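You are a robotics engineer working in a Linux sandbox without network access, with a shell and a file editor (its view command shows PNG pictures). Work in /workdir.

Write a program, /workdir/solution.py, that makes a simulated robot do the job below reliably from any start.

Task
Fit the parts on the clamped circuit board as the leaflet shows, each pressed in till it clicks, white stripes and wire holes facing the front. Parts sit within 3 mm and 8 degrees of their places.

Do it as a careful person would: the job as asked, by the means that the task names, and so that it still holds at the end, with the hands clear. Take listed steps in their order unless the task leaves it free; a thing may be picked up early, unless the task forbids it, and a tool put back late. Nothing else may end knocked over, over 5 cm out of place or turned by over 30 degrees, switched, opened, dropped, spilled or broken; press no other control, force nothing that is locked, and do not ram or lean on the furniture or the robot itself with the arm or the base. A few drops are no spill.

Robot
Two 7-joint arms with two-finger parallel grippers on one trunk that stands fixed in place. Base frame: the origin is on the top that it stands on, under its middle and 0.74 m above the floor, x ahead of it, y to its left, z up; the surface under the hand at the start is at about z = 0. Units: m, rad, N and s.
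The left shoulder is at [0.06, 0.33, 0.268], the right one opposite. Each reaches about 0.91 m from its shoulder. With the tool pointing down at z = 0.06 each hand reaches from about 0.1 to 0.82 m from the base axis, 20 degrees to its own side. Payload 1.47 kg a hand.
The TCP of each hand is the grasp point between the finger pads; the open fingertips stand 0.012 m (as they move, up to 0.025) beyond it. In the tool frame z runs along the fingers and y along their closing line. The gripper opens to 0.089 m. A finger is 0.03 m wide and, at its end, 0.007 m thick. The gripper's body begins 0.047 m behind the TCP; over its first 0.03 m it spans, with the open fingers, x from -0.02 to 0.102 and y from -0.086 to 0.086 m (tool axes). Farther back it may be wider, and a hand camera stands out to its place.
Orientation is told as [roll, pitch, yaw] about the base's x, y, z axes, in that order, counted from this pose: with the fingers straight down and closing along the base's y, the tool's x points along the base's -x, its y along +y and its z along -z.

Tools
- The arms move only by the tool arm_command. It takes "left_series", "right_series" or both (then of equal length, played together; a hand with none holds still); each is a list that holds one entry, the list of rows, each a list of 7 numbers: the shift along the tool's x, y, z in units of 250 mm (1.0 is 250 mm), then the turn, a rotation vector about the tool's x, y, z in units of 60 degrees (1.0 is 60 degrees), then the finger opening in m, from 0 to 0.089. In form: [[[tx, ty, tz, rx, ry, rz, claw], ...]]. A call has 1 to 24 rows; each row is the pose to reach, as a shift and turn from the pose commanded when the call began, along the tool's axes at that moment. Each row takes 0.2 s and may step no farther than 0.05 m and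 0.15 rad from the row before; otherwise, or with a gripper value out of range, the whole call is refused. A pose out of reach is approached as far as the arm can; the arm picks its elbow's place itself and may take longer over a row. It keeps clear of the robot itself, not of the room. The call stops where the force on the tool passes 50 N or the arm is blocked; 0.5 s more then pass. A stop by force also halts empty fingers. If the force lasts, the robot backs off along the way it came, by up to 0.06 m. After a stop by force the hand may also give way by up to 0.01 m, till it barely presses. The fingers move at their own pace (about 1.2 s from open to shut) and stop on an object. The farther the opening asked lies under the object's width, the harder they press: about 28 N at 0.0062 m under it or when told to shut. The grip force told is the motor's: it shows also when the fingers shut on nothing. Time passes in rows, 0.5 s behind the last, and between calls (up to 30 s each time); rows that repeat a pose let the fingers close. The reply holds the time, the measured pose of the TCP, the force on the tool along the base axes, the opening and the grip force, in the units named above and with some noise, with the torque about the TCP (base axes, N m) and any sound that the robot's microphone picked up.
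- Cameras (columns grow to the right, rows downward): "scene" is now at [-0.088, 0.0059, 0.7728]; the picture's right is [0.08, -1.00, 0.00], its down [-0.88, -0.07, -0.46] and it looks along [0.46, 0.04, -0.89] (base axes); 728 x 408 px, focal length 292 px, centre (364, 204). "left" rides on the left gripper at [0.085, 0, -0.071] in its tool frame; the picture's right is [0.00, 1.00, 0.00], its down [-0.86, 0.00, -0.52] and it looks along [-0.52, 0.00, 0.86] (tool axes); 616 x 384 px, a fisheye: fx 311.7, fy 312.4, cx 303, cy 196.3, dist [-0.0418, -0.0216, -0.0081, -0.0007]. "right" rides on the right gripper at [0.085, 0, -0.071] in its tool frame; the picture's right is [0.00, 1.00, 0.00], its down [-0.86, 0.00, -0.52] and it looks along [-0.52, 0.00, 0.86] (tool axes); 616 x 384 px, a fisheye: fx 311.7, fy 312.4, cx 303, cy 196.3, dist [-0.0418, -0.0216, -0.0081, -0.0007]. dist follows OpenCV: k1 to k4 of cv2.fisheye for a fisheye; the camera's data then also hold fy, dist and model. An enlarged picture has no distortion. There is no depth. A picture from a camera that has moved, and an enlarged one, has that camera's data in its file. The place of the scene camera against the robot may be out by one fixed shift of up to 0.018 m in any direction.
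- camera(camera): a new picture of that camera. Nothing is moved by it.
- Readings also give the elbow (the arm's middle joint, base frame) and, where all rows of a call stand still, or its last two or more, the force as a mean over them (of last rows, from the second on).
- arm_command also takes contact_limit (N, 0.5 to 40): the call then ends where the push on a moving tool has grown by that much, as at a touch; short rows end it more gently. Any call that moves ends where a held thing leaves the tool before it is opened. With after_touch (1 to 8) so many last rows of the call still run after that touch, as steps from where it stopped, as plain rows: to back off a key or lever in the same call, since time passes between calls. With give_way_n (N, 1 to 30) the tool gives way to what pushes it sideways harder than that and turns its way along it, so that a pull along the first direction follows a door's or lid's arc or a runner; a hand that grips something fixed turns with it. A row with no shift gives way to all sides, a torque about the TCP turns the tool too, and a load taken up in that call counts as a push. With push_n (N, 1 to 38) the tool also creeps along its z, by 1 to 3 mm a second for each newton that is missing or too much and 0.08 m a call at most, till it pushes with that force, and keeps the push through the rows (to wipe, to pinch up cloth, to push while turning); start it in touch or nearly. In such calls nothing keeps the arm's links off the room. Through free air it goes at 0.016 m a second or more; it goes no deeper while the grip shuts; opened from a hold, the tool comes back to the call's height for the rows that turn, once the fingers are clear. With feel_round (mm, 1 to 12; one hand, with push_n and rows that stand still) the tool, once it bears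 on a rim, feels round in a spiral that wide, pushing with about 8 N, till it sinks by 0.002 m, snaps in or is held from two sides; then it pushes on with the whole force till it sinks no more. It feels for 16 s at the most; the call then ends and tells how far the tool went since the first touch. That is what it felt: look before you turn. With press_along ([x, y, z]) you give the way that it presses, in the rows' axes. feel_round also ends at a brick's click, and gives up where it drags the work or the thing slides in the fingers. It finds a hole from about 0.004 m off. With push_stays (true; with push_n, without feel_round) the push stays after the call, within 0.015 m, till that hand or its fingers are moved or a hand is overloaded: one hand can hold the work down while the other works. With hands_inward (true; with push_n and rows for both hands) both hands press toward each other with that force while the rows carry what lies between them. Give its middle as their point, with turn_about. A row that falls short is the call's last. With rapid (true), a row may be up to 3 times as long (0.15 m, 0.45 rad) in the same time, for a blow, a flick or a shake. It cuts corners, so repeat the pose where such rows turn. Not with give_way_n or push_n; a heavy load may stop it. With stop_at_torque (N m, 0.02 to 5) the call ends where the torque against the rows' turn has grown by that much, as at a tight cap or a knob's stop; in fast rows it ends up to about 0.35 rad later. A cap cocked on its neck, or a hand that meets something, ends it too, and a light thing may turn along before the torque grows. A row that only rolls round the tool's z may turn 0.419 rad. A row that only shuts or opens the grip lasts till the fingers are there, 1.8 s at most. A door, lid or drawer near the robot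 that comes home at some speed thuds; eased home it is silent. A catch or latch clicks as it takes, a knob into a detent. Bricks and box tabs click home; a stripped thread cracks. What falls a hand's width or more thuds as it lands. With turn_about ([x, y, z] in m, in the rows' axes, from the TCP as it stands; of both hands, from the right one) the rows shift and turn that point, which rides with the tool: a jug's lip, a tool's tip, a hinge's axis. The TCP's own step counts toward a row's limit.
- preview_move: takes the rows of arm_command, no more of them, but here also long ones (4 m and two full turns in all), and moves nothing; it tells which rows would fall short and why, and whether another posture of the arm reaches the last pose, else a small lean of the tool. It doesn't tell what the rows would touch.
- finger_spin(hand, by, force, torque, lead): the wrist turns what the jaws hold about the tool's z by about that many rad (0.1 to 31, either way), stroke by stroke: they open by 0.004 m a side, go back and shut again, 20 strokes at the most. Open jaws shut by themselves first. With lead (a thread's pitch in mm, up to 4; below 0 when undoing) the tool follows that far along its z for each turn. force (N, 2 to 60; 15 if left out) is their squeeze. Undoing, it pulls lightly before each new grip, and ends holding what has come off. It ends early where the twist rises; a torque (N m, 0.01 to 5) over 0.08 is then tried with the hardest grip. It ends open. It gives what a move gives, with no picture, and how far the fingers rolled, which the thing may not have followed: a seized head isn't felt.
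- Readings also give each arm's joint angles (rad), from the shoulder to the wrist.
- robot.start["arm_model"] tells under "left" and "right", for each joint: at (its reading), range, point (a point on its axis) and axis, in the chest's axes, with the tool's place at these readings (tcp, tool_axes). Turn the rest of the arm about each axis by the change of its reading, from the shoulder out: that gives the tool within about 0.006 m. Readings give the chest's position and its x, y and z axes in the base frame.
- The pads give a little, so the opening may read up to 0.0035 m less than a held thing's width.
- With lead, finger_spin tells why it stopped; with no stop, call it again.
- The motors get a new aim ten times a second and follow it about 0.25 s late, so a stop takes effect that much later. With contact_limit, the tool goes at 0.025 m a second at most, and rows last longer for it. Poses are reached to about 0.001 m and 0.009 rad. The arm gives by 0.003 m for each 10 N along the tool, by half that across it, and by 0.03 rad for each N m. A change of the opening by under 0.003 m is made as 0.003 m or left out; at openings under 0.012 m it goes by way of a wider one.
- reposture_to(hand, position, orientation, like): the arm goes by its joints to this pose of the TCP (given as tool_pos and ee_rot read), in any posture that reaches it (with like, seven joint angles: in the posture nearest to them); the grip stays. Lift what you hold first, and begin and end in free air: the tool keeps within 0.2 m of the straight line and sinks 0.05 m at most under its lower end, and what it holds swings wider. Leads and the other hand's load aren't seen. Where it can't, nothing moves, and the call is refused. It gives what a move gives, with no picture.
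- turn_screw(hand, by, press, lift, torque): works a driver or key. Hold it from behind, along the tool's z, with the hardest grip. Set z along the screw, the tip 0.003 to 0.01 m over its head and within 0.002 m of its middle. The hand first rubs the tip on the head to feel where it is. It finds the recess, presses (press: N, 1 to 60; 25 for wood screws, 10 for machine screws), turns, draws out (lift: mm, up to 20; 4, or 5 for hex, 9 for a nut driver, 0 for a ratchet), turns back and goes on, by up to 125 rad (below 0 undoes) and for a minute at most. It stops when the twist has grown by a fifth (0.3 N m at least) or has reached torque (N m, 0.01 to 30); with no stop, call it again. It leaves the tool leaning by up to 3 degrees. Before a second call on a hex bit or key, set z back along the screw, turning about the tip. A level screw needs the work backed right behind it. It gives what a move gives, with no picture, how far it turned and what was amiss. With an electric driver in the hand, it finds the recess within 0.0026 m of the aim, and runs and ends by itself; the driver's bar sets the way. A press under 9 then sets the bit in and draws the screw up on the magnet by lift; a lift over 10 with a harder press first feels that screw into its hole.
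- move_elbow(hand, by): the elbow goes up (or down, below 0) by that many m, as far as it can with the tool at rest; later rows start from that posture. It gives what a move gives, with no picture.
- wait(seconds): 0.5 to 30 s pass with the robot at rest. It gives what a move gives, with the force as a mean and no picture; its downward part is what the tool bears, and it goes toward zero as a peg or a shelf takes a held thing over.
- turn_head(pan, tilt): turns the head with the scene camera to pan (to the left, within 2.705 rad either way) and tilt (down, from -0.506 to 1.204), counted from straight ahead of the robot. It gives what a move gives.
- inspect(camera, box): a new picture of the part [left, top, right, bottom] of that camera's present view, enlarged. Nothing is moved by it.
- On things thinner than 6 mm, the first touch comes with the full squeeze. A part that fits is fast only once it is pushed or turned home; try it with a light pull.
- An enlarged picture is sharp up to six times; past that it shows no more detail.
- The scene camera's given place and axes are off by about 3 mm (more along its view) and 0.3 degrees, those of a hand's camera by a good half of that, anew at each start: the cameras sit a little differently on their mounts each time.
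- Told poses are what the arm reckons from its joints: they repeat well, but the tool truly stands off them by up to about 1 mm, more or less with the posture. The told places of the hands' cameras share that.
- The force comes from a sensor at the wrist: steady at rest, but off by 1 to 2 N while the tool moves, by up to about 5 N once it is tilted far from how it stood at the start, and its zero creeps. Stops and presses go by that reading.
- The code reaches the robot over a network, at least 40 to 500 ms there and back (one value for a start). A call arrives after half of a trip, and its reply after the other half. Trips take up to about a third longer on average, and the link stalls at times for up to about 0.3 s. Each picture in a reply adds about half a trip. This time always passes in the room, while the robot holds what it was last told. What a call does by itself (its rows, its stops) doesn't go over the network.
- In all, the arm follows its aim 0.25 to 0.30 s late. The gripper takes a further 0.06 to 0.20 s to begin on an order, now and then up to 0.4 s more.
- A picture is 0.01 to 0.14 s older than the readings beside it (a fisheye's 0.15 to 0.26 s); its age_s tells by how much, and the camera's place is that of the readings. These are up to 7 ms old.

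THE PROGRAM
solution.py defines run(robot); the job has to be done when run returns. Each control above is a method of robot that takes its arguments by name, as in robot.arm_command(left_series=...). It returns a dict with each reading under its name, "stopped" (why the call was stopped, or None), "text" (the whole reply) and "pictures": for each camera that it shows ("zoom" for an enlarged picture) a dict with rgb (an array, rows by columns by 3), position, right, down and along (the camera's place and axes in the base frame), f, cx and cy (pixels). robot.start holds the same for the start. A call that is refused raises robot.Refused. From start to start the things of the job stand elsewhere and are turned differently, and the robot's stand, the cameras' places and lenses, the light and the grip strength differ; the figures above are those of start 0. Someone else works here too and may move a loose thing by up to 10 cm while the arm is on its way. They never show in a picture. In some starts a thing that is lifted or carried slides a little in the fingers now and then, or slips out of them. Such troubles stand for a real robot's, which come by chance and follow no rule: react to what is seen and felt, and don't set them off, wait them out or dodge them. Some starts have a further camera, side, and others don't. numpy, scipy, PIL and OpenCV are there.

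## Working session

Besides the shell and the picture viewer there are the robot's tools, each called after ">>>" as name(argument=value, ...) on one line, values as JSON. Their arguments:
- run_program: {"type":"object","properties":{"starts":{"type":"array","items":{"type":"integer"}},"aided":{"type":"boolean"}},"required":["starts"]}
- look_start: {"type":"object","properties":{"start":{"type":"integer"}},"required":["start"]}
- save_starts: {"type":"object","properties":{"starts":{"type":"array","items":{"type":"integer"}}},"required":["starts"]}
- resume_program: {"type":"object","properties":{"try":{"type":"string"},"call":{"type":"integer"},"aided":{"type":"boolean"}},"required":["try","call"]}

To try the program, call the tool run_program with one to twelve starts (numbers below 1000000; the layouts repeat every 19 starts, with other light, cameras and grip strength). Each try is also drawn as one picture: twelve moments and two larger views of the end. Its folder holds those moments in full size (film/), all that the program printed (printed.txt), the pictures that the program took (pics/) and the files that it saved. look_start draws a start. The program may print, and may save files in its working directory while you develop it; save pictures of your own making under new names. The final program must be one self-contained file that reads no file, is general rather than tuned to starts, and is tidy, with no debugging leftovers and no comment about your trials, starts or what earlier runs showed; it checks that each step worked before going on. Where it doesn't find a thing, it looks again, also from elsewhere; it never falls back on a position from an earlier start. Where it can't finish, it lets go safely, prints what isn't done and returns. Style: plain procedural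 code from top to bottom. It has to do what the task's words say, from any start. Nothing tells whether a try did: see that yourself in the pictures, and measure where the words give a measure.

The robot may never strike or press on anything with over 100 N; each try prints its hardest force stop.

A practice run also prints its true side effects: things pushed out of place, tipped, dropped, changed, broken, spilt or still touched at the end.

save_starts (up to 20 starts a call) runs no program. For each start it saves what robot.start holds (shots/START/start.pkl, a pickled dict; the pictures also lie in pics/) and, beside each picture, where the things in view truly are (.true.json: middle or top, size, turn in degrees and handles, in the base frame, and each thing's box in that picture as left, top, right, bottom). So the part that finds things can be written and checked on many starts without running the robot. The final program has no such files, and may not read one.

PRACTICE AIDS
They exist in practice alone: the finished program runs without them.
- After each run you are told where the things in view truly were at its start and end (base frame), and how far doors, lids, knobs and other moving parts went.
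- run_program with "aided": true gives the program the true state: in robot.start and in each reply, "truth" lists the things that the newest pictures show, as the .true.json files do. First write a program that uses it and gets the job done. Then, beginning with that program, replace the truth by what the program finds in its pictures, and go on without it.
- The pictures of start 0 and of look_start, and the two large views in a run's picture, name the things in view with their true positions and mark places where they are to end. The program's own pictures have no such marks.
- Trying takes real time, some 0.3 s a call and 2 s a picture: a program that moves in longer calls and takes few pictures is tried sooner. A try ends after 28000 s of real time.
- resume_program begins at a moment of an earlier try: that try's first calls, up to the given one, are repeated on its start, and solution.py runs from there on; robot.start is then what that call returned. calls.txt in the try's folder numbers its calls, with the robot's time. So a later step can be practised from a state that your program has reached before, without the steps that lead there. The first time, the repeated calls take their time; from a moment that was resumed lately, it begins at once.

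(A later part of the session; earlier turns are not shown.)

```bash
cd /workdir; cat src/c_vision.py src/c_xboard.py
```

```text
# ---------------------------------------------------------------- fitting shapes to pictures

def project(view, points):
    local = (np.asarray(points) - view["at"]) @ view["axes"]
    return view["centre"] + view["f"] * local[..., :2] / local[..., 2:]


def in_picture(view, pixels, margin=3):
    return ((pixels > margin) & (pixels < np.array(view["rgb"].shape[1::-1]) - margin)).all(-1)


def on_plane(view, pixels, height):
    """Where the rays through pixels meet a level plane."""
    slopes = (np.asarray(pixels, float) - view["centre"]) / view["f"]
    rays = np.concatenate([slopes, np.ones_like(slopes[..., :1])], -1) @ view["axes"].T
    return view["at"] + rays * (height - view["at"][2]) / np.minimum(rays[..., 2:], -1e-3)


def sample(image, pixels):
    """Interpolated values of an image at a two-dimensional array of pixel places."""
    return cv2.remap(image, pixels.astype(np.float32), None, cv2.INTER_LINEAR, borderMode=cv2.BORDER_REPLICATE)


def shades(view, blur):
    """The picture on a logarithmic scale, blurred by so many pixels."""
    key = "shades", round(blur, 1)
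    if key not in view:
        view[key] = cv2.GaussianBlur(np.log(view["rgb"].astype(np.float32) + 20), (0, 0), key[1])
    return view[key]


def find_edges(view, pose, edges, reach):
    """For edge samples: their places, the planes they move across, the offsets (m) to the
    picture's edges within a reach, and the strengths (0 to 1) of those."""
    points, along = place(pose, edges[0]), edges[1] @ pose[1].T
    across = unit(np.cross(along, points - view["at"]))
    pixels = project(view, points)
    normal = project(view, points + across * MM) - pixels
    per_mm = np.linalg.norm(normal, axis=1)
    normal /= per_mm[:, None]
    blur = max(0.8, round(reach / MM * np.median(per_mm) / 5))
    count = int(np.ceil(1.5 * reach / MM * np.median(per_mm) / blur)) + 2
    steps = np.arange(-count, count + 1) * blur
    line = pixels[:, None] + steps[:, None] * normal[:, None]
    aside = 1.5 * blur * normal[:, None, ::-1] * (1, -1)
    image = shades(view, blur)
    one, other = sample(image, line + aside), sample(image, line - aside)
    rise = np.linalg.norm((one + other)[:, 2:] - (one + other)[:, :-2], axis=2) / 2
    skew = np.linalg.norm(one - other, axis=2)[:, 1:-1] / 1.5
    clean = np.maximum(rise - 1.5 * skew, 0)
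    strength = clean ** 2 / (clean ** 2 + (0.09 + 0.25 * rise) ** 2)
    before, peak, after = rise[:, :-2], rise[:, 1:-1], rise[:, 2:]
    offset = steps[2:-2] + blur * 0.5 * (after - before) / np.maximum(2 * peak - before - after, 1e-6)
    offset = offset / per_mm[:, None] * MM
    merit = strength[:, 1:-1] * ((peak > before) & (peak >= after)) * np.exp(-(offset / reach) ** 2)
    best = np.arange(len(points)), merit.argmax(1)
    return points, across, np.where(merit[best] > 0, offset[best], 0), merit[best] * in_picture(view, pixels)


def refine(model, pose, views, reaches, hold=None):
    """Move a pose till the model's edges lie on those in the views.

    hold is a 6 x 6 stiffness (shift, then turn about the model's middle) that ties it to where it began.
    """
    start = pose
    for reach in reaches:
        sights = [visible_edges(model, place(invert(pose), view["at"])) for view in views]
        for _ in range(3):
            middle = place(pose, model["middle"])
            normal, pull = np.diag([0.02] * 3 + [2e-5] * 3), np.zeros(6)
            for view, edges in zip(views, sights):
                points, across, offset, strength = find_edges(view, pose, edges, reach * MM)
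                rows = np.hstack([across, np.cross(points - middle, across)])
                weighted = rows.T * strength * edges[2]
                normal, pull = normal + weighted @ rows, pull + weighted @ offset
            if hold is not None:
                back = np.concatenate([place(start, model["middle"]) - middle, turn_between(pose[1], start[1])])
                normal, pull = normal + hold, pull + hold @ back
            step = np.linalg.solve(normal, pull)
            pose = middle + step[:3] + turn(step[3:]) @ (pose[0] - middle), turn(step[3:]) @ pose[1]
    return pose


# ---------------------------------------------------------------- colours

def tones(rgb):
    """Blueness, greenness and brightness of each pixel, on a logarithmic scale."""
    red, green, blue = np.moveaxis(np.log(rgb.astype(np.float32) + 12), -1, 0)
    return np.stack([blue - red, green - (red + blue) / 2, (red + green + blue) / 3], -1)


def mat_tone(rgb, known=None):
    """The tone of the blue mat in a picture: the cluster nearest to a known tone, else the bluest one."""
    values = tones(cv2.resize(rgb, None, fx=0.125, fy=0.125, interpolation=cv2.INTER_AREA)).reshape(-1, 3)
    if known is None:
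        values = values[values[:, 1] < 0.25]
        known = np.median(values[values[:, 0] > np.percentile(values[:, 0], 75)], 0)
    for _ in range(2):
        near = np.hypot(values[:, 0] - known[0], 1.5 * (values[:, 1] - known[1])) < 0.12
        if near.mean() > 0.1:
            known = np.median(values[near], 0)
    return known


def ramp(values, zero, one):
    return np.clip((values - zero) / (one - zero), 0, 1)


def colours(view):
    """How much (0 to 1) each pixel looks like each colour, judged against the mat's tone."""
    blue, green, light = np.moveaxis(tones(view["rgb"]) - view["mat"].astype(np.float32), -1, 0)
    warm, lemon = ramp(blue, -0.75, -0.95), ramp(green + 0.21 + 0.22 * blue, -0.04, 0.04)
    plain = (1 - warm) * ramp(blue, -0.12, -0.3) * ramp(green, -0.16, -0.1) * ramp(green, 0.14, 0.06)
    return {"orange": warm * (1 - lemon), "yellow": warm * lemon, "plain": plain, "light": light,
            "blue": ramp(blue, 0.05, 0.25) * ramp(green, -0.03, -0.09),
            "green": (1 - warm) * ramp(green, 0.08, 0.2),
            "red": warm * ramp(green, -0.3, -0.6), "brown": warm * ramp(green, -0.15, -0.05),
            "pink": ramp(green, -0.1, -0.15) * ramp(blue, -0.4, -0.5) * ramp(blue, -1.0, -0.88),
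            "rosy": ramp(green, -0.07, -0.13) * ramp(blue, -0.1, -0.25) * ramp(blue, -1.5, -1.2),
            "mat": ramp(np.abs(blue), 0.25, 0.12) * ramp(np.abs(green), 0.1, 0.05)}


def paint_evidence(view):
    """For each of the PAINTS, the evidence per mm2 that each pixel gives for it."""
    seen = colours(view)
    plain, light = seen["plain"], seen["light"]
    dark = ramp(light, -0.4, -0.8)
    ink = ramp(cv2.dilate(light, np.ones((7, 7), np.uint8)) - light, 0.1, 0.4)
    match = {"orange": seen["orange"], "yellow": seen["yellow"], "blue": seen["blue"],
             "coil": np.maximum(seen["orange"] + 0.7 * seen["green"], 0.7 * dark),
             "black": np.maximum(0.9 * plain * ramp(light, 0.35, -0.1), 0.75 * dark),
             "grey": 0.9 * plain * ramp(light, 0.9, 0.5) * (1 - 0.3 * dark),
             "white": 0.95 * plain * (0.5 + 0.5 * ramp(light, -0.5, 0.5)),
             "metal": np.maximum(0.85 * plain * ramp(light, -0.5, 0.1), 0.3)}
    layers = {paint: 0.11 * (value - 0.65) for paint, value in match.items()}
    layers.update(pin=0.5 * (plain * ramp(light, -0.6, 0) - 0.4), hole=0.15 * (2 * plain * ramp(light, 0, -0.5) - 1),
                  ink=ink - 0.25, blank=-0.8 * ink, any=0 * ink)
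    return np.array([layers[paint] for paint in PAINTS])


# ---------------------------------------------------------------- searching for a part's pose

PITCH, SPAN, WINDOW, SLANTS = 1.25, 22, 11, 8


def spread_axes(count, rolls):
    """Directions spread evenly over the sphere, and the rotations that look along them."""
    height, around = np.linspace(-1, 1, 2 * count + 1)[1::2], np.arange(count) * np.pi * (3 - 5 ** 0.5)
    directions = np.stack([np.sqrt(1 - height ** 2) * np.cos(around), np.sqrt(1 - height ** 2) * np.sin(around), height], 1)
    return directions, np.array([turn(UP * roll) @ axes_from(UP, direction).T for direction in directions
                                 for roll in np.arange(rolls) * 2 * np.pi / rolls])


DIRECTIONS, ATTITUDES = spread_axes(200, 28)


def add_sights(model):
    """Store for each of the DIRECTIONS a fixed number of the samples that are seen from there."""
    sights = []
    for direction in DIRECTIONS:
        eye = model["middle"] + 0.19 * direction
        sight = []
        for samples, count in ((visible_edges(model, eye), 80), (visible_faces(model, eye), 40)):
            total = np.cumsum(samples[2])
            chosen = np.searchsorted(total, (np.arange(count) + 0.5) / count * total[-1])
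            sight += [samples[0][chosen] - model["middle"], samples[1][chosen], total[-1] / count]
        sights.append(sight)
    model["sights"] = [np.array(column) for column in zip(*sights)]
    return model


def crop(view, point, pitch, half):
    """The view that a camera in the same place would have, aimed at a point, at so many mm a pixel."""
    axes = axes_from(view["axes"][:, 0], point - view["at"])
    focal = np.linalg.norm(point - view["at"]) / MM / pitch
    x, y = np.meshgrid(np.arange(-half, half + 1), np.arange(-half, half + 1))
    pixels = project(view, view["at"] + np.stack([x, y, focal + 0 * x], -1) @ axes.T)
    source = cv2.GaussianBlur(view["rgb"], (0, 0), max(0.3, 0.4 * view["f"] / focal))
    return {"rgb": sample(source, pixels), "inside": in_picture(view, pixels), "at": view["at"], "axes": axes,
            "f": focal, "centre": np.array([half, half]), "mat": view["mat"]}


def evidence_table(view, point):
    """For each kind of sample and each place round a point, its evidence at all shifts of the search window."""
    half = SPAN + WINDOW
    fine, coarse = crop(view, point, PITCH / 3, 3 * half + 1), crop(view, point, PITCH, half)
    slope_y, slope_x = np.gradient(shades(fine, 0.8), axis=(0, 1))
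    layers = []
    for angle in np.arange(SLANTS) * np.pi / SLANTS:
        rise = 2 * np.linalg.norm(np.cos(angle) * slope_y - np.sin(angle) * slope_x, axis=2)
        skew = 2 * np.linalg.norm(np.cos(angle) * slope_x + np.sin(angle) * slope_y, axis=2)
        clean = np.maximum(rise - 1.5 * skew, 0)
        strength = cv2.GaussianBlur((clean ** 2 / (clean ** 2 + (0.09 + 0.25 * rise) ** 2)).astype(np.float32), (0, 0), 0.7)
        layers.append(cv2.GaussianBlur(cv2.dilate(strength, np.ones((3, 3), np.uint8)), (0, 0), 1.2)[1::3, 1::3])
    layers = np.array(layers)
    paints = [cv2.blur(layer, (3, 3))[1::3, 1::3] for layer in paint_evidence(fine)]
    layers = np.concatenate([layers - 0.7 * layers.mean(0) - 0.12, paints]) * coarse["inside"]
    windows = np.lib.stride_tricks.sliding_window_view(layers.astype(np.float32), (2 * WINDOW + 1,) * 2, (1, 2))
    return coarse, windows.reshape(-1, (2 * WINDOW + 1) ** 2)


def shift_scores(model, attitudes, point, view, table):
    """The evidence for each attitude of a model at each shift of the search window."""
    nearest = ((unit(view["at"] - point) @ attitudes) @ DIRECTIONS.T).argmax(1)
    spots, along, length, patches, paints, area = (column[nearest] for column in model["sights"])
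    pixels = project(view, point + np.concatenate([spots, patches], 1) @ attitudes.transpose(0, 2, 1))
    along = along @ attitudes.transpose(0, 2, 1) @ view["axes"]
    slants = np.round(np.arctan2(along[..., 1], along[..., 0]) / np.pi * SLANTS).astype(int) % SLANTS
    x, y = np.moveaxis(np.clip(np.round(pixels - WINDOW).astype(int), 0, 2 * SPAN), -1, 0)
    rows = (np.hstack([slants, SLANTS + paints]) * (2 * SPAN + 1) + y) * (2 * SPAN + 1) + x
    weights = np.hstack([length[:, None] + 0 * slants, area[:, None] + 0 * paints]).astype(np.float32)
    firsts = np.arange(len(rows) + 1) * rows.shape[1]
    return csr_matrix((weights.ravel(), rows.ravel(), firsts), (len(rows), len(table))) @ table


def rough_poses(model, point, tables, count):
    """The likeliest distinct poses of a model that rests on the table or on something low, near a point."""
    maps = [np.vstack([shift_scores(model, some, point, *table) for some in np.split(ATTITUDES, 8)]) for table in tables]
    likely = np.argsort(-sum(scores.max(1) for scores in maps))[:500]
    attitudes, steps = ATTITUDES[likely], np.arange(-WINDOW, WINDOW + 1) * PITCH
    spots = point + np.array(list(itertools.product(steps, steps, np.arange(-7, 21, 1.5)))) * MM
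    shifts = [np.round(project(view, spots) - SPAN).astype(int) for view, _ in tables]
    seen = np.all([((shift >= 0) & (shift <= 2 * WINDOW)).all(1) for shift in shifts], 0)
    scores = sum(scores[likely][:, shift[seen] @ (1, 2 * WINDOW + 1)] for scores, shift in zip(maps, shifts))
    spots = spots[seen]
    lowest = ((model["corners"] - model["middle"]) @ attitudes[:, 2].T).min(0)
    gap = np.add(lowest[:, None] / MM, spots[:, 2] / MM, dtype=np.float32)
    scores -= 0.4 * np.maximum(gap - float(point[2] / MM - 12), 0) + np.float32(1e3) * ((gap < -4) | (gap > 30))
    where, best = scores.argmax(1), scores.max(1)
    poses = []
    for _ in range(count):
        k = best.argmax()
        poses.append((spots[where[k]] - attitudes[k] @ model["middle"], attitudes[k]))
        best[(attitudes * attitudes[k]).sum((1, 2)) > 1 + 2 * np.cos(0.45)] -= 1e3
    return poses


def evidence(model, pose, views):
    """How well a pose explains the edges and the colours, as a mean over the views."""
    total = 0.0
    for view in views:
        eye = place(invert(pose), view["at"])
        edges = visible_edges(model, eye)
        points, _, _, strength = find_edges(view, pose, edges, 0.45 * MM)
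        weight = edges[2] * in_picture(view, project(view, points))
        points, paints, areas = visible_faces(model, eye)
        if "paints" not in view:
            view["paints"] = crop(view, place(pose, model["middle"]), 0.4, 150)
            view["paints"]["layers"] = paint_evidence(view["paints"]) * view["paints"]["inside"]
        x, y = np.clip(np.round(project(view["paints"], place(pose, points))).astype(int), 0, 300).T
        total += (strength - 0.25) @ weight + view["paints"]["layers"][paints, y, x] @ areas
    return total / len(views)


def look_alikes(model, pose):
    """The poses in which a part has nearly the same outline."""
    middle = UP * model["top"] / 2
    if model["round"]:
        turns = [turn([flip, 0, 0]) @ turn(UP * roll) for flip in (0, np.pi) for roll in np.arange(10) * np.pi / 5]
    else:
        turns = [turn([0, tip, 0]) @ turn(UP * roll) for tip in np.arange(4) * np.pi / 2 for roll in (0, np.pi)]
    return [compose(pose, (middle - rotation @ middle, rotation)) for rotation in turns]


def best_fit(model, poses, views, reaches, hold=None, solids=()):
    """Refine each pose; returns (evidence, pose) of the best. Sinking into one of the solid boxes counts against it."""
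    fits = []
    for pose in poses:
        pose = refine(model, pose, views, reaches, hold)
        depth = -box_distance(place(pose, np.vstack([model["corners"], model["middle"]])), solids).min() / MM
        fits.append((evidence(model, pose, views) - 6 * max(0, depth - 3.5), pose))
    return max(fits, key=lambda fit: fit[0])


def locate(kinds, views, point, solids):
    """The likeliest of some kinds of part near a point, as (evidence, pose, kind)."""
    for view in views:
        view.pop("paints", None)
    tables = [evidence_table(view, point) for view in views]
    fits = {kind: best_fit(MODELS[kind], rough_poses(MODELS[kind], point, tables, 10), views, (2, 1.2, 0.6), None, solids)
            for kind in kinds}
    debug("fits", {k: round(v[0]) for k, v in fits.items()})
    kind = max(fits, key=lambda name: fits[name][0])
    return *best_fit(MODELS[kind], look_alikes(MODELS[kind], fits[kind][1]), views, (1.2, 0.6, 0.4), None, solids), kind


MODELS = {kind: add_sights(build_model(*shape)) for kind, shape in SHAPES.items()}


# ---------------------------------------------------------------- finding the board

def flatten(view, pose, half, pitch):
    """The picture as it lies in a pose's x-y plane, within half sizes (mm), at so many mm a pixel."""
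    x, y = np.meshgrid(np.arange(-half[0], half[0] + pitch / 2, pitch), np.arange(-half[1], half[1] + pitch / 2, pitch))
    pixels = project(view, place(pose, np.stack([x, y, 0 * x], -1) * MM))
    return sample(view["rgb"], pixels), in_picture(view, pixels)


def peak_near(scores, middle, reach):
    """Place (column, row; interpolated) and height of the highest score within a reach of a pixel."""
    low = np.round(middle).astype(int) - reach
    patch = scores[low[1]:low[1] + 2 * reach + 1, low[0]:low[0] + 2 * reach + 1]
    row, column = np.add(np.unravel_index(patch[1:-1, 1:-1].argmax(), (2 * reach - 1,) * 2), 1)
    before, after = patch[[row, row - 1], [column - 1, column]], patch[[row, row + 1], [column + 1, column]]
    fine = 0.5 * (after - before) / np.maximum(2 * patch[row, column] - before - after, 1e-6)
    return low + (column, row) + np.clip(fine, -1, 1), patch[row, column]


def find_rings(view, board, holes, reach, yaws=(0.0,)):
    """The holes whose solder rings show, and their pixels; the board may be off by a reach (mm)."""
    pitch = 0.25 if reach < 10 else 0.5
    half = np.array([125, 65]) + reach
    flat, inside = flatten(view, board, half, pitch)
    grid = np.arange(-3.5, 3.6, pitch)
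    radius = np.hypot(grid, grid[:, None])
    ring = (np.clip(2 * (radius - 1.2), 0, 1) * np.clip(2 * (3.05 - radius), 0, 1)).astype(np.float32)
    scores = cv2.matchTemplate(flat[..., 0].astype(np.float32), ring, cv2.TM_CCOEFF_NORMED)
    scores = np.pad(scores, len(grid) // 2) * cv2.erode(inside.astype(np.uint8), np.ones(ring.shape, np.uint8))
    broad, span = np.maximum(cv2.dilate(scores, np.ones((3, 3), np.uint8)), 0) ** 2, int(reach / pitch)
    best = -1, None
    for yaw in yaws:
        spots = np.round(((holes @ turn(UP * yaw).T)[:, :2] / MM + half) / pitch).astype(int)
        total = sum(broad[y - span:y + span + 1, x - span:x + span + 1] for x, y in spots)
        if total.max() > best[0]:
            best = total.max(), spots - span + np.unravel_index(total.argmax(), total.shape)[::-1]
    peaks = [peak_near(scores, spot, int(1.5 / pitch) + 1) for spot in best[1]]
    good = np.array([height > 0.65 for _, height in peaks])
    found = np.array([(*(spot * pitch - half), 0) for spot, _ in peaks]) * MM
    return holes[good], project(view, place(board, found[good]))


def fit_board(view, board, holes, pixels, hold):
    """The level board pose that puts holes at their pixels; hold ties its x, y, z and yaw to the given pose."""
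    def posed(change):
        return board[0] + change[:3] * MM, turn(UP * change[3] / 100) @ board[1]

    def misses(change):
        points = place(posed(change), holes)
        scale = np.linalg.norm(points - view["at"], axis=1, keepdims=True) / view["f"] / MM
        return np.concatenate([((project(view, points) - pixels) * scale).ravel(), change * hold])

    fit = least_squares(misses, np.zeros(4), loss="soft_l1", f_scale=0.15)
    return posed(fit.x), int((np.hypot(*fit.fun[:-4].reshape(-1, 2).T) < 0.5).sum())
```

```bash
cd /workdir; cat src/d_arms.py src/e_move.py
```

```text
# ---------------------------------------------------------------- arm model

OPEN = 0.089
CAMERA_AT = np.array([0.085, 0.0, -0.071])
CAMERA_AXES = axes_from(np.array([0.0, 1.0, 0.0]), [-0.519, 0.0, 0.855])
PARK = np.array([-1.45, -0.45, 0.0, 2.5, 0.0, 1.1, -1.0])
SEEDS = np.array([[swing, 0.0, 0.0, 2.2, 0.0, 1.0, roll] for swing in (-0.4, 1.0) for roll in (-2.4, 0.0, 2.4)]
                 + [[0.5 - lean, -0.5, lean, 2.4, 0.5 * lean, 1.2, roll] for lean in (-1, 1) for roll in (-2.6, 2.6)])


def finger_reach(width):
    """How far the fingertips stand beyond the TCP; they swing on 55 mm links."""
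    return np.sqrt(0.055 ** 2 - (width / 2 - 0.009) ** 2) - 0.030


def read_arm(start, hand):
    model = start["arm_model"][hand]
    chest = np.array(start["chest position"]), np.array(start["chest axes"]).T
    axes = unit(np.array(model["axis"]) @ chest[1].T)
    cross = np.cross(np.eye(3), axes[:, None])
    tool_axes = Rotation.from_matrix(np.array(model["tool_axes"]).T).as_matrix()
    return {"at": np.array(model["at"]), "range": np.array(model["range"]).T, "points": place(chest, model["point"]),
            "axes": axes, "cross": cross, "tool": compose(chest, (np.array(model["tcp"]), tool_axes))}


def forward(arm, joints):
    """Tool positions, tool axes, joint points and joint axes for rows of joint angles."""
    change = np.atleast_2d(joints) - arm["at"]
    rotation, shift = np.eye(3)[None], np.zeros((len(change), 3))
    points, axes = np.zeros((2, len(change), 7, 3))
    for j, cross in enumerate(arm["cross"]):
        points[:, j] = rotation @ arm["points"][j] + shift
        axes[:, j] = rotation @ arm["axes"][j]
        angle = change[:, j, None, None]
        rotation = rotation @ (np.eye(3) + np.sin(angle) * cross + (1 - np.cos(angle)) * (cross @ cross))
        shift = points[:, j] - rotation @ arm["points"][j]
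    return rotation @ arm["tool"][0] + shift, rotation @ arm["tool"][1], points, axes


def inverse(arm, pose, joints, easing=35):
    """Joint angles for a pose from each row of seeds, and which of them reach it."""
    joints = np.array(np.atleast_2d(joints), float)
    low, high = arm["range"]
    for step in range(easing + 12):
        position, rotation, points, axes = forward(arm, joints)
        error = np.hstack([pose[0] - position, 0.3 * turn_between(rotation, pose[1])])
        motion = np.concatenate([np.cross(axes, position[:, None] - points), 0.3 * axes], 2)
        jacobian = motion.transpose(0, 2, 1)
        ease = np.zeros_like(joints)
        if step < easing:
            ease = np.maximum(0, low + 0.5 - joints) - np.maximum(0, joints - high + 0.5)
            ease -= joints * [0, 0, 0.15, 0, 0.03, 0, 0]
        rest = error[..., None] - jacobian @ ease[..., None]
        change = ease + (motion @ np.linalg.solve(jacobian @ motion + 1e-4 * np.eye(6), rest))[..., 0]
        change *= np.minimum(1, 0.4 / (np.abs(change).max(1, keepdims=True) + 1e-9))
        joints = np.clip(joints + change, low, high)
    return joints, np.linalg.norm(error, axis=1) < 0.5 * MM


def joint_room(arm, joints):
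    return np.minimum(joints - arm["range"][0], arm["range"][1] - joints).min(-1)


def hand_balls(width):
    """Rows of (x, y, z, radius) in the tool frame that cover the hand."""
    tip, half = finger_reach(width), width / 2
    balls = [(0.091, 0, -0.081, 0.022), (0.062, 0, -0.104, 0.014), (-0.038, 0, -0.098, 0.022),
             (0, 0, -0.13, 0.047), (0, 0, -0.175, 0.047), (0, 0, -0.22, 0.052), (0, 0, -0.265, 0.05)]
    for side in (1, -1):
        balls += [(0, side * 0.022, -0.067, 0.028), (0, side * 0.018, -0.1, 0.036),
                  (0, side * (half + 0.012), tip - 0.048, 0.015), (0, side * (0.8 * half + 0.034), tip - 0.075, 0.016)]
        balls += [(x, side * (half + 0.005), tip - z, 0.009) for x in (-0.009, 0.009) for z in (0.007, 0.025)]
    return np.array(balls)


def body_balls(cell, hand, joints):
    """Middles and radii of the balls that cover an arm, its hand and what it holds."""
    position, rotation, points, _ = forward(cell["arm"][hand], joints)
    balls = hand_balls(cell["width"][hand])
    if cell["holds"][hand]:
        balls = np.vstack([balls, (0, 0, 0.026, 0.024)])
    shoulder, elbow, wrist = points[:, 1], points[:, 3], points[:, 5]
    links = [shoulder + (points[:, 2] - shoulder) * k for k in (0, 0.35, 0.7)]
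    links += [elbow + (wrist - elbow) * k for k in (0, 0.3, 0.55, 0.8, 1)]
    middles = np.concatenate([np.stack(links, 1), position[:, None] + balls[:, :3] @ rotation.transpose(0, 2, 1)], 1)
    return middles, np.concatenate([[0.11, 0.085, 0.07, 0.1, 0.075, 0.06, 0.07, 0.075], balls[:, 3]])


def trunk_balls(cell):
    """Rows of (x, y, z, radius) that cover the two arm columns and the camera mast."""
    balls = [(-0.02 - 0.06 * z, 0, z, 0.05) for z in np.arange(0, 0.85, 0.05)] + [(-0.015, 0, 0, 0.075)]
    for hand in HANDS:
        x, y, _ = cell["arm"][hand]["points"][0]
        balls += [(x, y, z, 0.058) for z in np.arange(0.03, 0.25, 0.04)] + [(x, y, -0.005, 0.068)]
    return np.array(balls)


def clearance(cell, hand, joints, boxes, other_joints=None):
    """Least gap of an arm to the table, the boxes and the rest of the robot, for each posture."""
    middles, radii = body_balls(cell, hand, joints)
    gap = (np.minimum(box_distance(middles[:, 3:], boxes), middles[:, 3:, 2]) - radii[3:]).min(1)
    if other_joints is None:
        other_joints = joints_of(cell, OTHER[hand])
    others, other_radii = body_balls(cell, OTHER[hand], other_joints)
    trunk = trunk_balls(cell)
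    others, other_radii = np.vstack([others[0], trunk[:, :3]]), np.concatenate([other_radii, trunk[:, 3]])
    apart = np.linalg.norm(middles[:, 7:, None] - others, axis=-1) - radii[7:, None] - other_radii
    apart[:, 0, -len(trunk):] += 0.06
    links = np.linalg.norm(middles[:, 3:7, None] - others[:-len(trunk)], axis=-1)
    links -= radii[3:7, None] + other_radii[:-len(trunk)]
    return np.minimum(gap, np.minimum(apart.min((1, 2)), links.min((1, 2))))


def joints_of(cell, hand):
    return np.array(cell["reading"][hand + "_joint angles"])


def tool_pose(cell, hand):
    reading = cell["reading"]
    rotation = Rotation.from_euler("xyz", reading[hand + "_ee_rot"]).as_matrix() @ TOOL_DOWN
    return np.array(reading[hand + "_tool_pos"]), rotation


def find_posture(cell, hand, poses):
    """The best free posture for the first pose from which the arm can go on to the others, the other arm parked.

    Returns (cost, joint angles), or None.
    """
    arm = cell["arm"][hand]
    now = joints_of(cell, hand)
    joints, good = inverse(arm, poses[0], np.vstack([SEEDS, now]))
    joints = joints[good]
    if not len(joints):
        return None
    room, following = joint_room(arm, joints), joints
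    good = clearance(cell, hand, joints, obstacles(cell), PARK) > 0.004
    for pose in poses[1:]:
        following, reached = inverse(arm, pose, following, easing=0)
        room = np.minimum(room, joint_room(arm, following))
        good &= reached & (clearance(cell, hand, following, cell["tall"], PARK) > -0.004)
    stretch = np.maximum(0, 1.0 - following[:, 3])
    cost = (6 * np.maximum(0, 0.3 - room) + 0.4 * np.abs(joints[:, 2]) + 0.2 * np.abs(joints[:, 4]) + stretch
            + 0.06 * np.abs(joints - now).max(1))
    cost[~good | (room < 0.06) | (stretch > 0.4) | (joints[:, 1] < -1.3) | (joints[:, 3] > 2.8)] = np.inf
    best = np.argmin(cost)
    return (cost[best], joints[best]) if np.isfinite(cost[best]) else None


# ---------------------------------------------------------------- moving and looking

def note(cell, reply):
    cell["reading"] = reply
    return reply


def rest(cell):
    return note(cell, cell["robot"].wait(seconds=0.5))


def obstacles(cell, but=None):
    """Boxes for all that is known to stand on the table."""
    return cell["tall"] + cell["low"] + [thing["box"] for thing in cell["loose"] + cell["fitted"] if thing is not but]


def slide(cell, hand, pose, step=0.04, **options):
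    """Take the tool along a straight line to a pose."""
    position, rotation = tool_pose(cell, hand)
    shift = rotation.T @ (pose[0] - position)
    twist = rotation.T @ turn_between(rotation, pose[1])
    count = int(np.clip(np.ceil(max(np.linalg.norm(shift) / step, np.linalg.norm(twist) / 0.14)), 1, 24))
    whole = np.concatenate([shift / 0.25, twist / (np.pi / 3)])
    rows = [(whole * k / count).tolist() + [cell["asked"][hand]] for k in range(1, count + 1)]
    return note(cell, cell["robot"].arm_command(**{hand + "_series": [rows]}, **options))


def settle(cell, hand, pose, **options):
    """Slide to a pose and correct what the arm falls short; False if something stops it."""
    for _ in range(4):
        if slide(cell, hand, pose, **options)["stopped"]:
            return False
        rest(cell)
        position, rotation = tool_pose(cell, hand)
        debug("settle", (position - pose[0]) / MM, turn_between(rotation, pose[1]))
        if np.linalg.norm(position - pose[0]) + 0.03 * np.linalg.norm(turn_between(rotation, pose[1])) < 0.45 * MM:
            break
    return True


def withdraw(cell, hand, distance):
    """Back the tool off along its own axis."""
    tool = tool_pose(cell, hand)
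    slide(cell, hand, shifted(tool, -distance * tool[1][:, 2]), step=0.015)


def set_fingers(cell, hand, opening):
    """Drive the fingers to an opening and return the width at which they come to rest."""
    if cell["asked"][hand] == opening:
        return cell["width"][hand]
    cell["asked"][hand] = float(opening)
    rows = [[0.0] * 6 + [float(opening)]]
    cell["width"][hand] = note(cell, cell["robot"].arm_command(**{hand + "_series": [rows]}))[hand + "_width"]
    return cell["width"][hand]


def path_gap(cell, hand, first, last, boxes):
    """How much clearer than it must be the straight joint path between two postures is."""
    share = np.linspace(0, 1, 6 + int(14 * np.abs(last - first).max()))[:, None]
    joints = first + share * (last - first)
    gaps = clearance(cell, hand, joints, boxes)
    tcp = forward(cell["arm"][hand], joints)[0]
    gone = np.concatenate([[0], np.cumsum(np.linalg.norm(np.diff(tcp, axis=0), axis=1))])
    needed = np.minimum(0.015, np.minimum(gaps[0] + 0.1 * gone, gaps[-1] + 0.1 * (gone[-1] - gone)) - 0.003)
    line = unit(tcp[-1] - tcp[0])
    astray = np.linalg.norm(tcp - tcp[0] - np.outer((tcp - tcp[0]) @ line, line), axis=1).max()
    return min((gaps - needed).min(), 0.17 - astray, tcp[:, 2].min() + 0.04 - min(tcp[0, 2], tcp[-1, 2]))


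def plan_path(cell, hand, goal):
    """Postures that lead from the present one to the goal through free air, or None."""
    arm, now, boxes = cell["arm"][hand], joints_of(cell, hand), obstacles(cell)
    if path_gap(cell, hand, now, goal, boxes) > 0:
        return [goal]
    ways = []
    for rise, inward in ((0.05, 0), (0.1, 0), (0.05, 0.07), (0.16, 0.05), (0.1, 0.14), (0.1, -0.06)):
        for shares in ((0.5,), (0.25, 0.75), (0, 1), (0, 0.5, 1)):
            ways.append((rise, inward, shares))
    for rise, inward, shares in sorted(ways, key=lambda way: way[0] + abs(way[1]) + 0.04 * len(way[2])):
        joints = now + np.array(shares)[:, None] * (goal - now)
        position, rotation, _, _ = forward(arm, joints)
        ends = forward(arm, np.vstack([now, goal]))[0]
        position[:, 2] = np.maximum(position[:, 2], np.interp(shares, (0, 1), ends[:, 2])) + rise
        position += inward * unit([0.25, 0.3 * SIDE[hand], 0] - position * [1, 1, 0])
        joints, reached = inverse(arm, (position, rotation), joints, easing=0)
        stops = [now, *joints, goal]
        if (reached.all() and joint_room(arm, joints).min() > 0.02
                and all(path_gap(cell, hand, a, b, boxes) > 0 for a, b in zip(stops, stops[1:]))):
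            return stops[1:]
    return None


def swing(cell, hand, joints, pose=None, splits=2):
    """One move by the joints; a move that the robot refuses is tried in halves."""
    if pose is None:
        position, rotation, _, _ = forward(cell["arm"][hand], joints)
        pose = position[0], rotation[0]
    angles = Rotation.from_matrix(pose[1] @ TOOL_DOWN).as_euler("xyz")
    try:
        reply = cell["robot"].reposture_to(hand=hand, position=pose[0].tolist(), orientation=angles.tolist(),
                                           like=joints.tolist())
    except cell["robot"].Refused as e:
        debug("refused", hand, joints_of(cell, hand), joints, e)
        halfway = (joints_of(cell, hand) + joints) / 2
        return splits > 0 and swing(cell, hand, halfway, None, splits - 1) and swing(cell, hand, joints, pose, splits - 1)
    note(cell, reply)
    debug("swing", hand, pose[0], joints, reply["time_s"], reply["stopped"])
    return np.linalg.norm(tool_pose(cell, hand)[0] - pose[0]) < 0.01


def travel(cell, hand, joints, pose=None):
    """Bring an arm to a posture through free air."""
    path = plan_path(cell, hand, joints)
    if path is None:
        debug("no path", hand, joints_of(cell, hand), joints)
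        return False
    return all(swing(cell, hand, stop) for stop in path[:-1]) and swing(cell, hand, joints, pose)


def is_parked(cell, hand):
    return np.abs(joints_of(cell, hand) - PARK)[[1, 3]].max() < 0.3 and joints_of(cell, hand)[0] < -1.0


def park(cell, hand):
    """Swing an arm out to its own side, clear of the work and of the scene camera's view."""
    return is_parked(cell, hand) or travel(cell, hand, PARK)


def go_to(cell, hand, poses):
    """Travel to the first pose, in a posture from which the others can be reached; an idle other arm is parked."""
    found = find_posture(cell, hand, poses)
    if found is None:
        return False
    if not cell["holds"][OTHER[hand]]:
        park(cell, OTHER[hand])
    return travel(cell, hand, found[1], poses[0])


def aim_pose(point, heading, lean, distance):
    """Tool pose with its x axis toward a heading, leaning so far, whose camera looks at a point."""
    rotation = turn(UP * heading) @ turn([0, -lean, 0]) @ np.diag([1.0, -1.0, -1.0])
    return point - rotation @ (CAMERA_AT + distance * CAMERA_AXES[:, 2]), rotation


def as_view(cell, camera, picture):
    """A picture with its camera's pose, corrected by what calibration found."""
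    axes = np.stack([picture["right"], picture["down"], picture["along"]], 1)
    axes = Rotation.from_matrix(axes).as_matrix()
    return {"rgb": picture["rgb"], "at": np.array(picture["position"]) + axes @ cell["mount"][camera], "axes": axes,
            "f": picture["f"], "centre": np.array([picture["cx"], picture["cy"]]), "camera": camera,
            "mat": mat_tone(picture["rgb"], cell["mat"][camera])}


def look(cell, hand, point, radius):
    """An enlarged picture from a hand's camera of what lies within a radius of a point."""
    rest(cell)
    lens = cell["lens"][hand]
    tool = tool_pose(cell, hand)
    ray = (place(invert(tool), point) - CAMERA_AT) @ CAMERA_AXES
    off_axis = np.arctan2(np.hypot(ray[0], ray[1]), ray[2])
    middle = np.array([lens["cx"], lens["cy"]]) + lens["f"] * off_axis * unit(ray[:2])
    size = np.array(lens["rgb"].shape[1::-1])
    half = np.clip(lens["f"] * np.arctan(radius / np.linalg.norm(ray)), 52, size[1] / 2 - 1)
    middle = np.clip(middle, half, size - half)
    area = np.concatenate([middle - half, middle + half]).round().astype(int).tolist()
    view = as_view(cell, hand, cell["robot"].inspect(camera=hand, box=area)["pictures"]["zoom"])
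    view.update(tool=tool, width=cell["width"][hand])
    return view
```

```bash
cd /workdir; cat src/f_calib.py src/f_survey.py src/g_find.py
```

```text
# ---------------------------------------------------------------- finding a hand camera's true place

def finger_model(width):
    """Shape of the fingers' ends in the tool frame."""
    tip, solids = finger_reach(width) / MM, []
    for side, (half, end, inner, outer, corner) in itertools.product((1, -1), ((14.6, -1, 0, 2, 2.4), (15.9, -0.3, 2, 6.85, 3))):
        solids.append(("black", np.array([
            (flank * (half - corner + corner * np.sin(angle)), side * (width / 2 / MM + y), z + way * corner * (np.cos(angle) - 1))
            for flank in (1, -1) for y in (inner, outer) for angle in np.radians([0, 30, 60, 90])
            for z, way in ((tip + end, 1), (tip - 38, -1))])))
    model = build_model(solids)
    x, y, z = model["edges"][:, :3].T / MM
    model["edges"] = model["edges"][(z > tip - 25) & ~((x > 0) & (np.abs(y) > width / 2 / MM + 5) & (z < tip - 8))]
    return model


def mount_error(views):
    """How far (camera axes) a hand's camera is from its told place, judged by the fingers in its pictures."""
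    model = finger_model(views[0]["width"])
    views = [dict(view, at=place(invert(view["tool"]), view["at"]), axes=view["tool"][1].T @ view["axes"]) for view in views]
    hold = np.diag([0, 0, 0, 1e3, 1e3, 1e3])

    def strength(pose):
        edges = visible_edges(model, views[0]["at"] - pose[0])
        return sum(find_edges(view, pose, edges, 0.4 * MM)[3] @ edges[2] for view in views)

    starts = np.array(list(itertools.product((-4, 0, 4), repeat=3))) * MM
    pose = max((refine(model, (start, np.eye(3)), views, (2.5, 1.2, 0.6), hold) for start in starts), key=strength)
    return -pose[0] @ views[0]["axes"]


# ---------------------------------------------------------------- surveying the table

TABLE = box((np.zeros(3), np.eye(3)), (-2000, -2000, -100), (2000, 2000, 0))
FIXTURE = [((-149, -70, 0), (149, 70, 9)), ((-115, -59, 0), (115, 59, 24)), ((-130, -49, 0), (130, 49, 24)),
           ((-130, -26, 0), (-111, 26, 28)), ((111, -26, 0), (130, 26, 28))]
BLOCK = (-100, -75, 0), (100, 75, 12)
CARTON = (-75, -110, 0), (75, 110, 120)
BIN = (-85, -60, 0), (85, 60, 75)
LEAFLET_LEAN = turn([0, 0.47, 0])
MAP_PITCH = 2.0
MAP_POSE = np.array([0.37, 0.0, 0.012]), np.eye(3)
MAP_HALF = np.array([380, 760])
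LOOKOUTS = [(0.2, 0.55, 0.0), (0.45, 0.42, 0.0), (0.3, 0.1, np.pi)]


def standing(x, y, yaw=0.0):
    return np.array([x, y, 0.0]), turn(UP * yaw)


def fit_outline(maps, corners, guesses):
    """The pose on the table at which a convex shape covers the most weight in (view, weights) pairs."""
    def gain(spot):
        total = 0.0
        for view, weights in maps:
            mask = np.zeros(weights.shape, np.uint8)
            pixels = np.clip(project(view, place(standing(*spot), corners)), -1e4, 1e4)
            cv2.fillConvexPoly(mask, cv2.convexHull(np.round(16 * pixels).astype(np.int32)), 1, shift=4)
            total += weights[mask > 0].sum()
        return total

    best, spot = max((gain(guess), guess) for guess in guesses)
    for step in (0.016, 0.008, 0.004, 0.002, 0.001):
        moves = step * np.vstack([np.diag([1, 1, 6]), -np.diag([1, 1, 6])])
        while (trial := max((gain(spot + move), tuple(spot + move)) for move in moves))[0] > best:
            best, spot = trial
    return standing(*spot), best


def grid_of(xs, ys, step=0.04):
    return list(itertools.product(np.arange(*xs, step), np.arange(*ys, step), [0.0]))


def find_furniture(view):
    """The board's rough pose, and boxes for the leaflet, the carton and the bin, from the scene camera."""
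    seen = colours(view)
    (middle, _), _ = fit_outline([(view, seen["green"] - 0.3)], corners_of((-58, -115, 24), (58, 115, 24)),
                                 grid_of((0.15, 0.55), (-0.4, 0.4)))
    behind = middle[0] + 0.1, middle[0] + 0.45
    nearness = np.linspace(0, 1, len(seen["mat"]))[:, None]
    white = seen["plain"] * ramp(seen["light"], 0.1, 0.4)
    leaflet, _ = fit_outline([(view, (white - 1.5 * seen["mat"]) * nearness)],
                             corners_of((0, -210, 0), (0, 210, 297)) @ LEAFLET_LEAN.T, grid_of(behind, (-0.4, 0.4)))
    boxes = [box((leaflet[0], leaflet[1] @ LEAFLET_LEAN), (-12, -216, -15), (130, 216, 302))]
    for colour, (low, high) in (("brown", CARTON), ("red", BIN)):
        pose, gain = fit_outline([(view, seen[colour] - 0.15 - 0.5 * seen["mat"])], corners_of(low, high),
                                 grid_of(behind, (-0.8, 0.8)))
        if gain > 100:
            boxes.append(box(pose, np.subtract(low, 6), np.add(high, 6)))
    return (middle + UP * BOARD_TOP, turn(-UP * np.pi / 2)), boxes


def fixture_boxes(board):
    return [box(shifted(board, -UP * board[0][2]), low, high) for low, high in FIXTURE]


def find_blocks(views, board):
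    """Boxes for the two pink kitting blocks, one on each side of the board."""
    maps = [(view, view["colours"]["pink"] - view["colours"]["mat"]) for view in views]
    boxes = []
    for side in (1, -1):
        x, y = board[0][0], board[0][1] + 0.3 * side
        near = [(view, weights) for view, weights in maps if in_picture(view, project(view, [x, y, 0]), -100)]
        pose, gain = fit_outline(near, corners_of(*BLOCK), grid_of((x - 0.1, x + 0.11), (y - 0.1, y + 0.11), 0.05))
        if gain > 1000:
            boxes.append(box(pose, *BLOCK))
    return boxes


def robot_balls(cell):
    """Rows of (x, y, z, radius) that cover the whole robot as it stands."""
    arms = [body_balls(cell, hand, joints_of(cell, hand)) for hand in HANDS]
    return np.vstack([np.column_stack([middles[0], radii]) for middles, radii in arms] + [trunk_balls(cell)])


def table_map(cell, view):
    """Layers over the map of the table: how well this view shows each place, and what it shows there."""
    x, y = np.meshgrid(*(np.arange(-half, half + 1, MAP_PITCH) for half in MAP_HALF))
    points = place(MAP_POSE, np.stack([x, y, 0 * x], -1) * MM)
    pixels = project(view, points)
    clear = in_picture(view, pixels) & ((points - view["at"]) @ view["axes"][:, 2] > 0)
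    rays = unit(points[clear] - view["at"])
    free = ~meets_boxes(view["at"], points[clear], grown(cell["tall"] + [part["box"] for part in cell["fitted"]], 0.004))
    for *middle, radius in view["robot"]:
        toward = middle - view["at"]
        if toward @ toward > (radius + 0.02) ** 2:
            free &= rays @ toward < np.sqrt(toward @ toward - (radius + 0.003) ** 2)
    fixture = np.zeros_like(clear)
    fixture[clear] = meets_boxes(view["at"], points[clear], grown(fixture_boxes(cell["board"]), 0.003))
    weight = np.zeros(clear.shape, np.float32)
    weight[clear] = free * rays[:, 2] ** 16
    seen = {name: sample(layer.astype(np.float32), pixels) for name, layer in view["colours"].items()}
    vivid = np.maximum(seen["orange"] + seen["yellow"], seen["blue"])
    odd = np.where(fixture, vivid, np.maximum(1 - seen["mat"] - seen["rosy"], seen["blue"]))
    layers = [1 + 0 * odd, odd, seen["mat"], seen["orange"], seen["yellow"], seen["blue"], seen["light"]]
    return np.array(layers) * weight


def find_spots(cell, views):
    """The places where something lies on the table, each with a box round it and its looks."""
    weight, *layers = sum(table_map(cell, view) for view in views)
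    odd, mat, *looks = np.array(layers) / (weight + 1e-4)
    table = np.zeros(odd.shape, np.uint8)
    patches = cv2.morphologyEx((mat > 0.6).astype(np.uint8), cv2.MORPH_OPEN, np.ones((15, 15), np.uint8))
    cv2.fillConvexPoly(table, cv2.convexHull(cv2.findNonZero(patches)), 1)
    odd *= cv2.erode(table, np.ones((7, 7), np.uint8))
    solid = cv2.morphologyEx((odd > 0.55).astype(np.uint8), cv2.MORPH_OPEN, np.ones((3, 3), np.uint8))
    heat = cv2.GaussianBlur(odd * solid, (0, 0), 3.5)
    rows, columns = np.nonzero(solid)
    cells = np.column_stack([columns, rows]) * MAP_PITCH - MAP_HALF
    heat, spots = heat[rows, columns], []
    while len(heat) and heat.max() > 0.15:
        away = np.linalg.norm(cells - cells[heat.argmax()], axis=1)
        own = (away < 24) & (heat > 0)
        middle, sides, angle = cv2.minAreaRect(cells[own].astype(np.float32))
        pose = standing(*(MAP_POSE[0][:2] + np.array(middle) * MM), np.radians(angle))
        half = np.array(sides) / 2 + 1
        spots.append({"point": pose[0] + UP * MAP_POSE[0][2], "kind": None, "strength": heat.max(), "tried": set(),
                      "box": box(pose, (*-half, 0), (*half, min(36, min(sides) + 10))),
                      "looks": [np.sqrt(own.sum()) * MAP_PITCH] + [layer[rows[own], columns[own]].mean() for layer in looks]})
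        heat[away < 27] = 0
    debug("map", odd, weight, spots)
    return spots


def look_round(cell):
    """Pictures of the whole table from both hands; each round takes them from other places."""
    turns = cell["rounds"]
    cell["rounds"] += 1
    aside = 0.05 * min(turns, 1) * np.array([np.cos(2.4 * turns), np.sin(2.4 * turns), 0])
    views = []
    for hand in HANDS:
        set_fingers(cell, hand, OPEN)
        for x, y, heading in LOOKOUTS:
            point = np.array([x, y * SIDE[hand], 0]) + aside
            if any(go_to(cell, hand, [aim_pose(point, heading + change, 0.35, 0.42)]) for change in (0, 0.6, -0.6, 1.2, -1.2)):
                views.append(dict(look(cell, hand, point, 0.4), robot=robot_balls(cell)))
    return views


def survey(cell, views=None):
    """Renew the places of the blocks and of the loose things."""
    views = views or look_round(cell)
    for view in views:
        view["colours"] = colours(view)
    cell["low"] = fixture_boxes(cell["board"]) + find_blocks(views, cell["board"])
    cell["loose"] = find_spots(cell, views)


def measure_board(cell):
    """The board's pose from its solder rings, or None."""
    for heading, hand in itertools.product((np.pi, 2.2, -2.2), HANDS[::-1]):
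        if go_to(cell, hand, [aim_pose(cell["board"][0], heading, 0.2, 0.24)]):
            view, board = look(cell, hand, cell["board"][0], 0.13), cell["board"]
            for reach, yaws in ((40, np.radians(np.arange(-6, 6.1, 0.5))), (3, (0,))):
                board, count = fit_board(view, board, *find_rings(view, board, HOLES, reach, yaws), (0, 0, 0.3, 0))
            debug("board", board[0], count)
            if count >= 12:
                return board
    return None


def learn_cell(cell):
    """Find the furniture, the board and the loose things, and calibrate the cameras; False without a board."""
    for hand in HANDS:
        park(cell, hand)
    note(cell, cell["robot"].turn_head(pan=0.0, tilt=1.1))
    rest(cell)
    scene = as_view(cell, "scene", cell["robot"].camera(camera="scene")["pictures"]["scene"])
    cell["board"], cell["tall"] = find_furniture(scene)
    views = look_round(cell)
    for hand in HANDS:
        own = [view for view in views if view["camera"] == hand]
        if own:
            cell["mat"][hand], cell["mount"][hand] = np.median([view["mat"] for view in own], 0), mount_error(own)
        for view in own:
            view.update(at=view["at"] + view["axes"] @ cell["mount"][hand], mat=mat_tone(view["rgb"], cell["mat"][hand]))
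    board = measure_board(cell)
    if board is None:
        return False
    error = (board[0] - cell["board"][0]) * (1, 1, 0)
    cell["tall"] = [(middle + error, axes, half) for middle, axes, half in cell["tall"]]
    cell["board"] = board
    survey(cell, views)
    debug("cell", cell["mount"], cell["mat"], error)
    return True


# ---------------------------------------------------------------- picking out one part

# Seen from above: size (mm), shares of orange, yellow and blue, and brightness against the mat.
LOOKS = {"mains terminal": (22, 0.95, 0, 0, 0), "output terminal": (20, 0, 0, 0, 0.17),
         "dimming module": (25, 0, 0, 0, 0.45), "film capacitor": (27, 0, 0.8, 0, 0.1),
         "output capacitor": (22, 0, 0, 0.7, -0.2), "ring choke": (26, 0.4, 0.07, 0, -0.45),
         "transistor cooler": (36, 0, 0, 0, 0.1), "transformer": (38, 0, 0.5, 0, -0.2),
         "bulk capacitor": (30, 0, 0, 0, -0.45)}
LEAST_EVIDENCE = 22
SURE_EVIDENCE = 42


def unlikeness(spot, kind):
    return np.linalg.norm(np.subtract(spot["looks"], LOOKS[kind]) / (7, 0.2, 0.2, 0.2, 0.25))


def as_thing(kind, pose):
    model = MODELS[kind]
    return {"kind": kind, "pose": pose, "point": place(pose, model["middle"]), "tried": set(),
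            "box": box(pose, model["low"] / MM, model["high"] / MM)}


def forget(cell, thing):
    cell["loose"] = [other for other in cell["loose"] if other is not thing]


def two_views(cell, point, radius):
    """Two pictures of a place from above, taken by the hand that gets there best; none if no hand does."""
    plans = []
    for lean, distance in ((0.35, 0.19), (0.1, 0.22), (-0.2, 0.25)):
        for hand, heading in itertools.product(HANDS, np.arange(6) * np.pi / 3):
            pose = aim_pose(point, heading, lean, distance)
            poses = [shifted(pose, side * 0.045 * pose[1][:, 1]) for side in (1, -1)]
            around = point + 0.02 * np.vstack([np.eye(3)[:2], -np.eye(3)[:2]])
            if not any(meets_boxes(place(pose, CAMERA_AT), around, grown(cell["tall"], -0.012)).any() for pose in poses):
                found = find_posture(cell, hand, poses)
                if found:
                    plans.append((found[0] - 1.5 * SIDE[hand] * point[1] - 0.2 * is_parked(cell, OTHER[hand]), hand, poses))
        for _, hand, poses in sorted(plans, key=lambda plan: plan[0])[:3]:
            if go_to(cell, hand, poses):
                first = look(cell, hand, point, radius)
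                slide(cell, hand, poses[1])
                return [first, look(cell, hand, point, radius)]
    return []


def plausible_kinds(cell, wanted, views, point):
    """The kinds yet to be fitted that what shows near a point could be mistaken for, if it may be the wanted one."""
    seen = [colours(crop(view, point, 1.0, 28)) for view in views]
    areas = np.array([sum(layers[name].sum() for layers in seen) / len(seen) for name in ("orange", "yellow", "blue")])
    marks = {kind: np.array(LOOKS[kind][1:4]) > 0.3 for kind in cell["to fit"]}
    kinds = [kind for kind, mark in marks.items() if (areas[mark] > 25).all()
             and (not marks[wanted].any() or (mark == marks[wanted]).all())]
    return kinds if wanted in kinds else []


def examine(cell, wanted, points, enough):
    """The part that shows best near some points, as (evidence, pose, kind); it stops at one that shows well enough."""
    middle = np.mean(points, 0)
    views = two_views(cell, middle, 0.035 + np.abs(points - middle).max())
    best = -np.inf, None, None
    for point in points if views else []:
        kinds = plausible_kinds(cell, wanted, views, point)
        if kinds:
            best = max(best, locate(kinds, views, point, [TABLE] + cell["low"]), key=lambda fit: fit[0])
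        if best[0] > enough:
            break
    debug("examine", wanted, middle, best, views)
    return best


def enter(cell, kind, pose):
    """Put a recognised part on the list of loose things, in place of the spots that it explains."""
    thing = as_thing(kind, pose)
    footprint = [(thing["box"][0], thing["box"][1], thing["box"][2] + 0.006)]
    cell["loose"] = [other for other in cell["loose"]
                     if box_distance(other["point"] + np.outer([0, 0.012, 0.024], UP), footprint).min() > 0] + [thing]
    return thing


def search_spots(cell, kind, limit):
    """Look closely at the loose things that are not too unlike a kind, till one proves to be of it."""
    def rank(spot):
        if kind in spot["tried"] or spot["kind"] not in (None, kind):
            return np.inf
        return 0 if spot["kind"] else unlikeness(spot, kind) + max(0, 3 - 6 * spot["strength"])

    around = 0.018 * np.array([(0, 0, 0), (1, 0, 0), (-1, 0, 0), (0, 1, 0), (0, -1, 0)])
    while cell["loose"] and rank(spot := min(cell["loose"], key=rank)) < limit:
        spot["tried"].add(kind)
        score, pose, found = examine(cell, kind, spot["point"] + around, SURE_EVIDENCE)
        if score > LEAST_EVIDENCE:
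            thing = enter(cell, found, pose)
            if found == kind:
                return thing
    return None


def search_fixture(cell, kind, sections):
    """Look over sections of the fixture, against which a colourless part doesn't stand out from afar."""
    fits = []
    for xs, height in sections:
        points = np.array(list(itertools.product(xs, np.arange(-56, 57, 28), [height]))) * MM
        fits.append(examine(cell, kind, place(shifted(cell["board"], -UP * BOARD_TOP), points), np.inf))
        if fits[-1][2] == kind and fits[-1][0] > SURE_EVIDENCE:
            break
    score, pose, _ = max([fit for fit in fits if fit[2] == kind] + [(0, None, None)], key=lambda fit: fit[0])
    return enter(cell, kind, pose) if score > LEAST_EVIDENCE else None


def find_part(cell, kind):
    """A loose part of a kind with its pose; where none shows, the table and the fixture are searched again."""
    ends = [((-137,), 18), ((137,), 18)]
    board = [((x - 28, x, x + 28), 36) for x in (-84, 0, 84)]
    for limit, sections in ((3.0, []), (4.5, ends), (7.0, board), (12.0, ends)):
        if cell["stale"]:
            survey(cell)
        cell["stale"] = False
        thing = search_spots(cell, kind, limit) or search_fixture(cell, kind, sections)
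        if thing:
            return thing
        cell["stale"] = True
    return None
```

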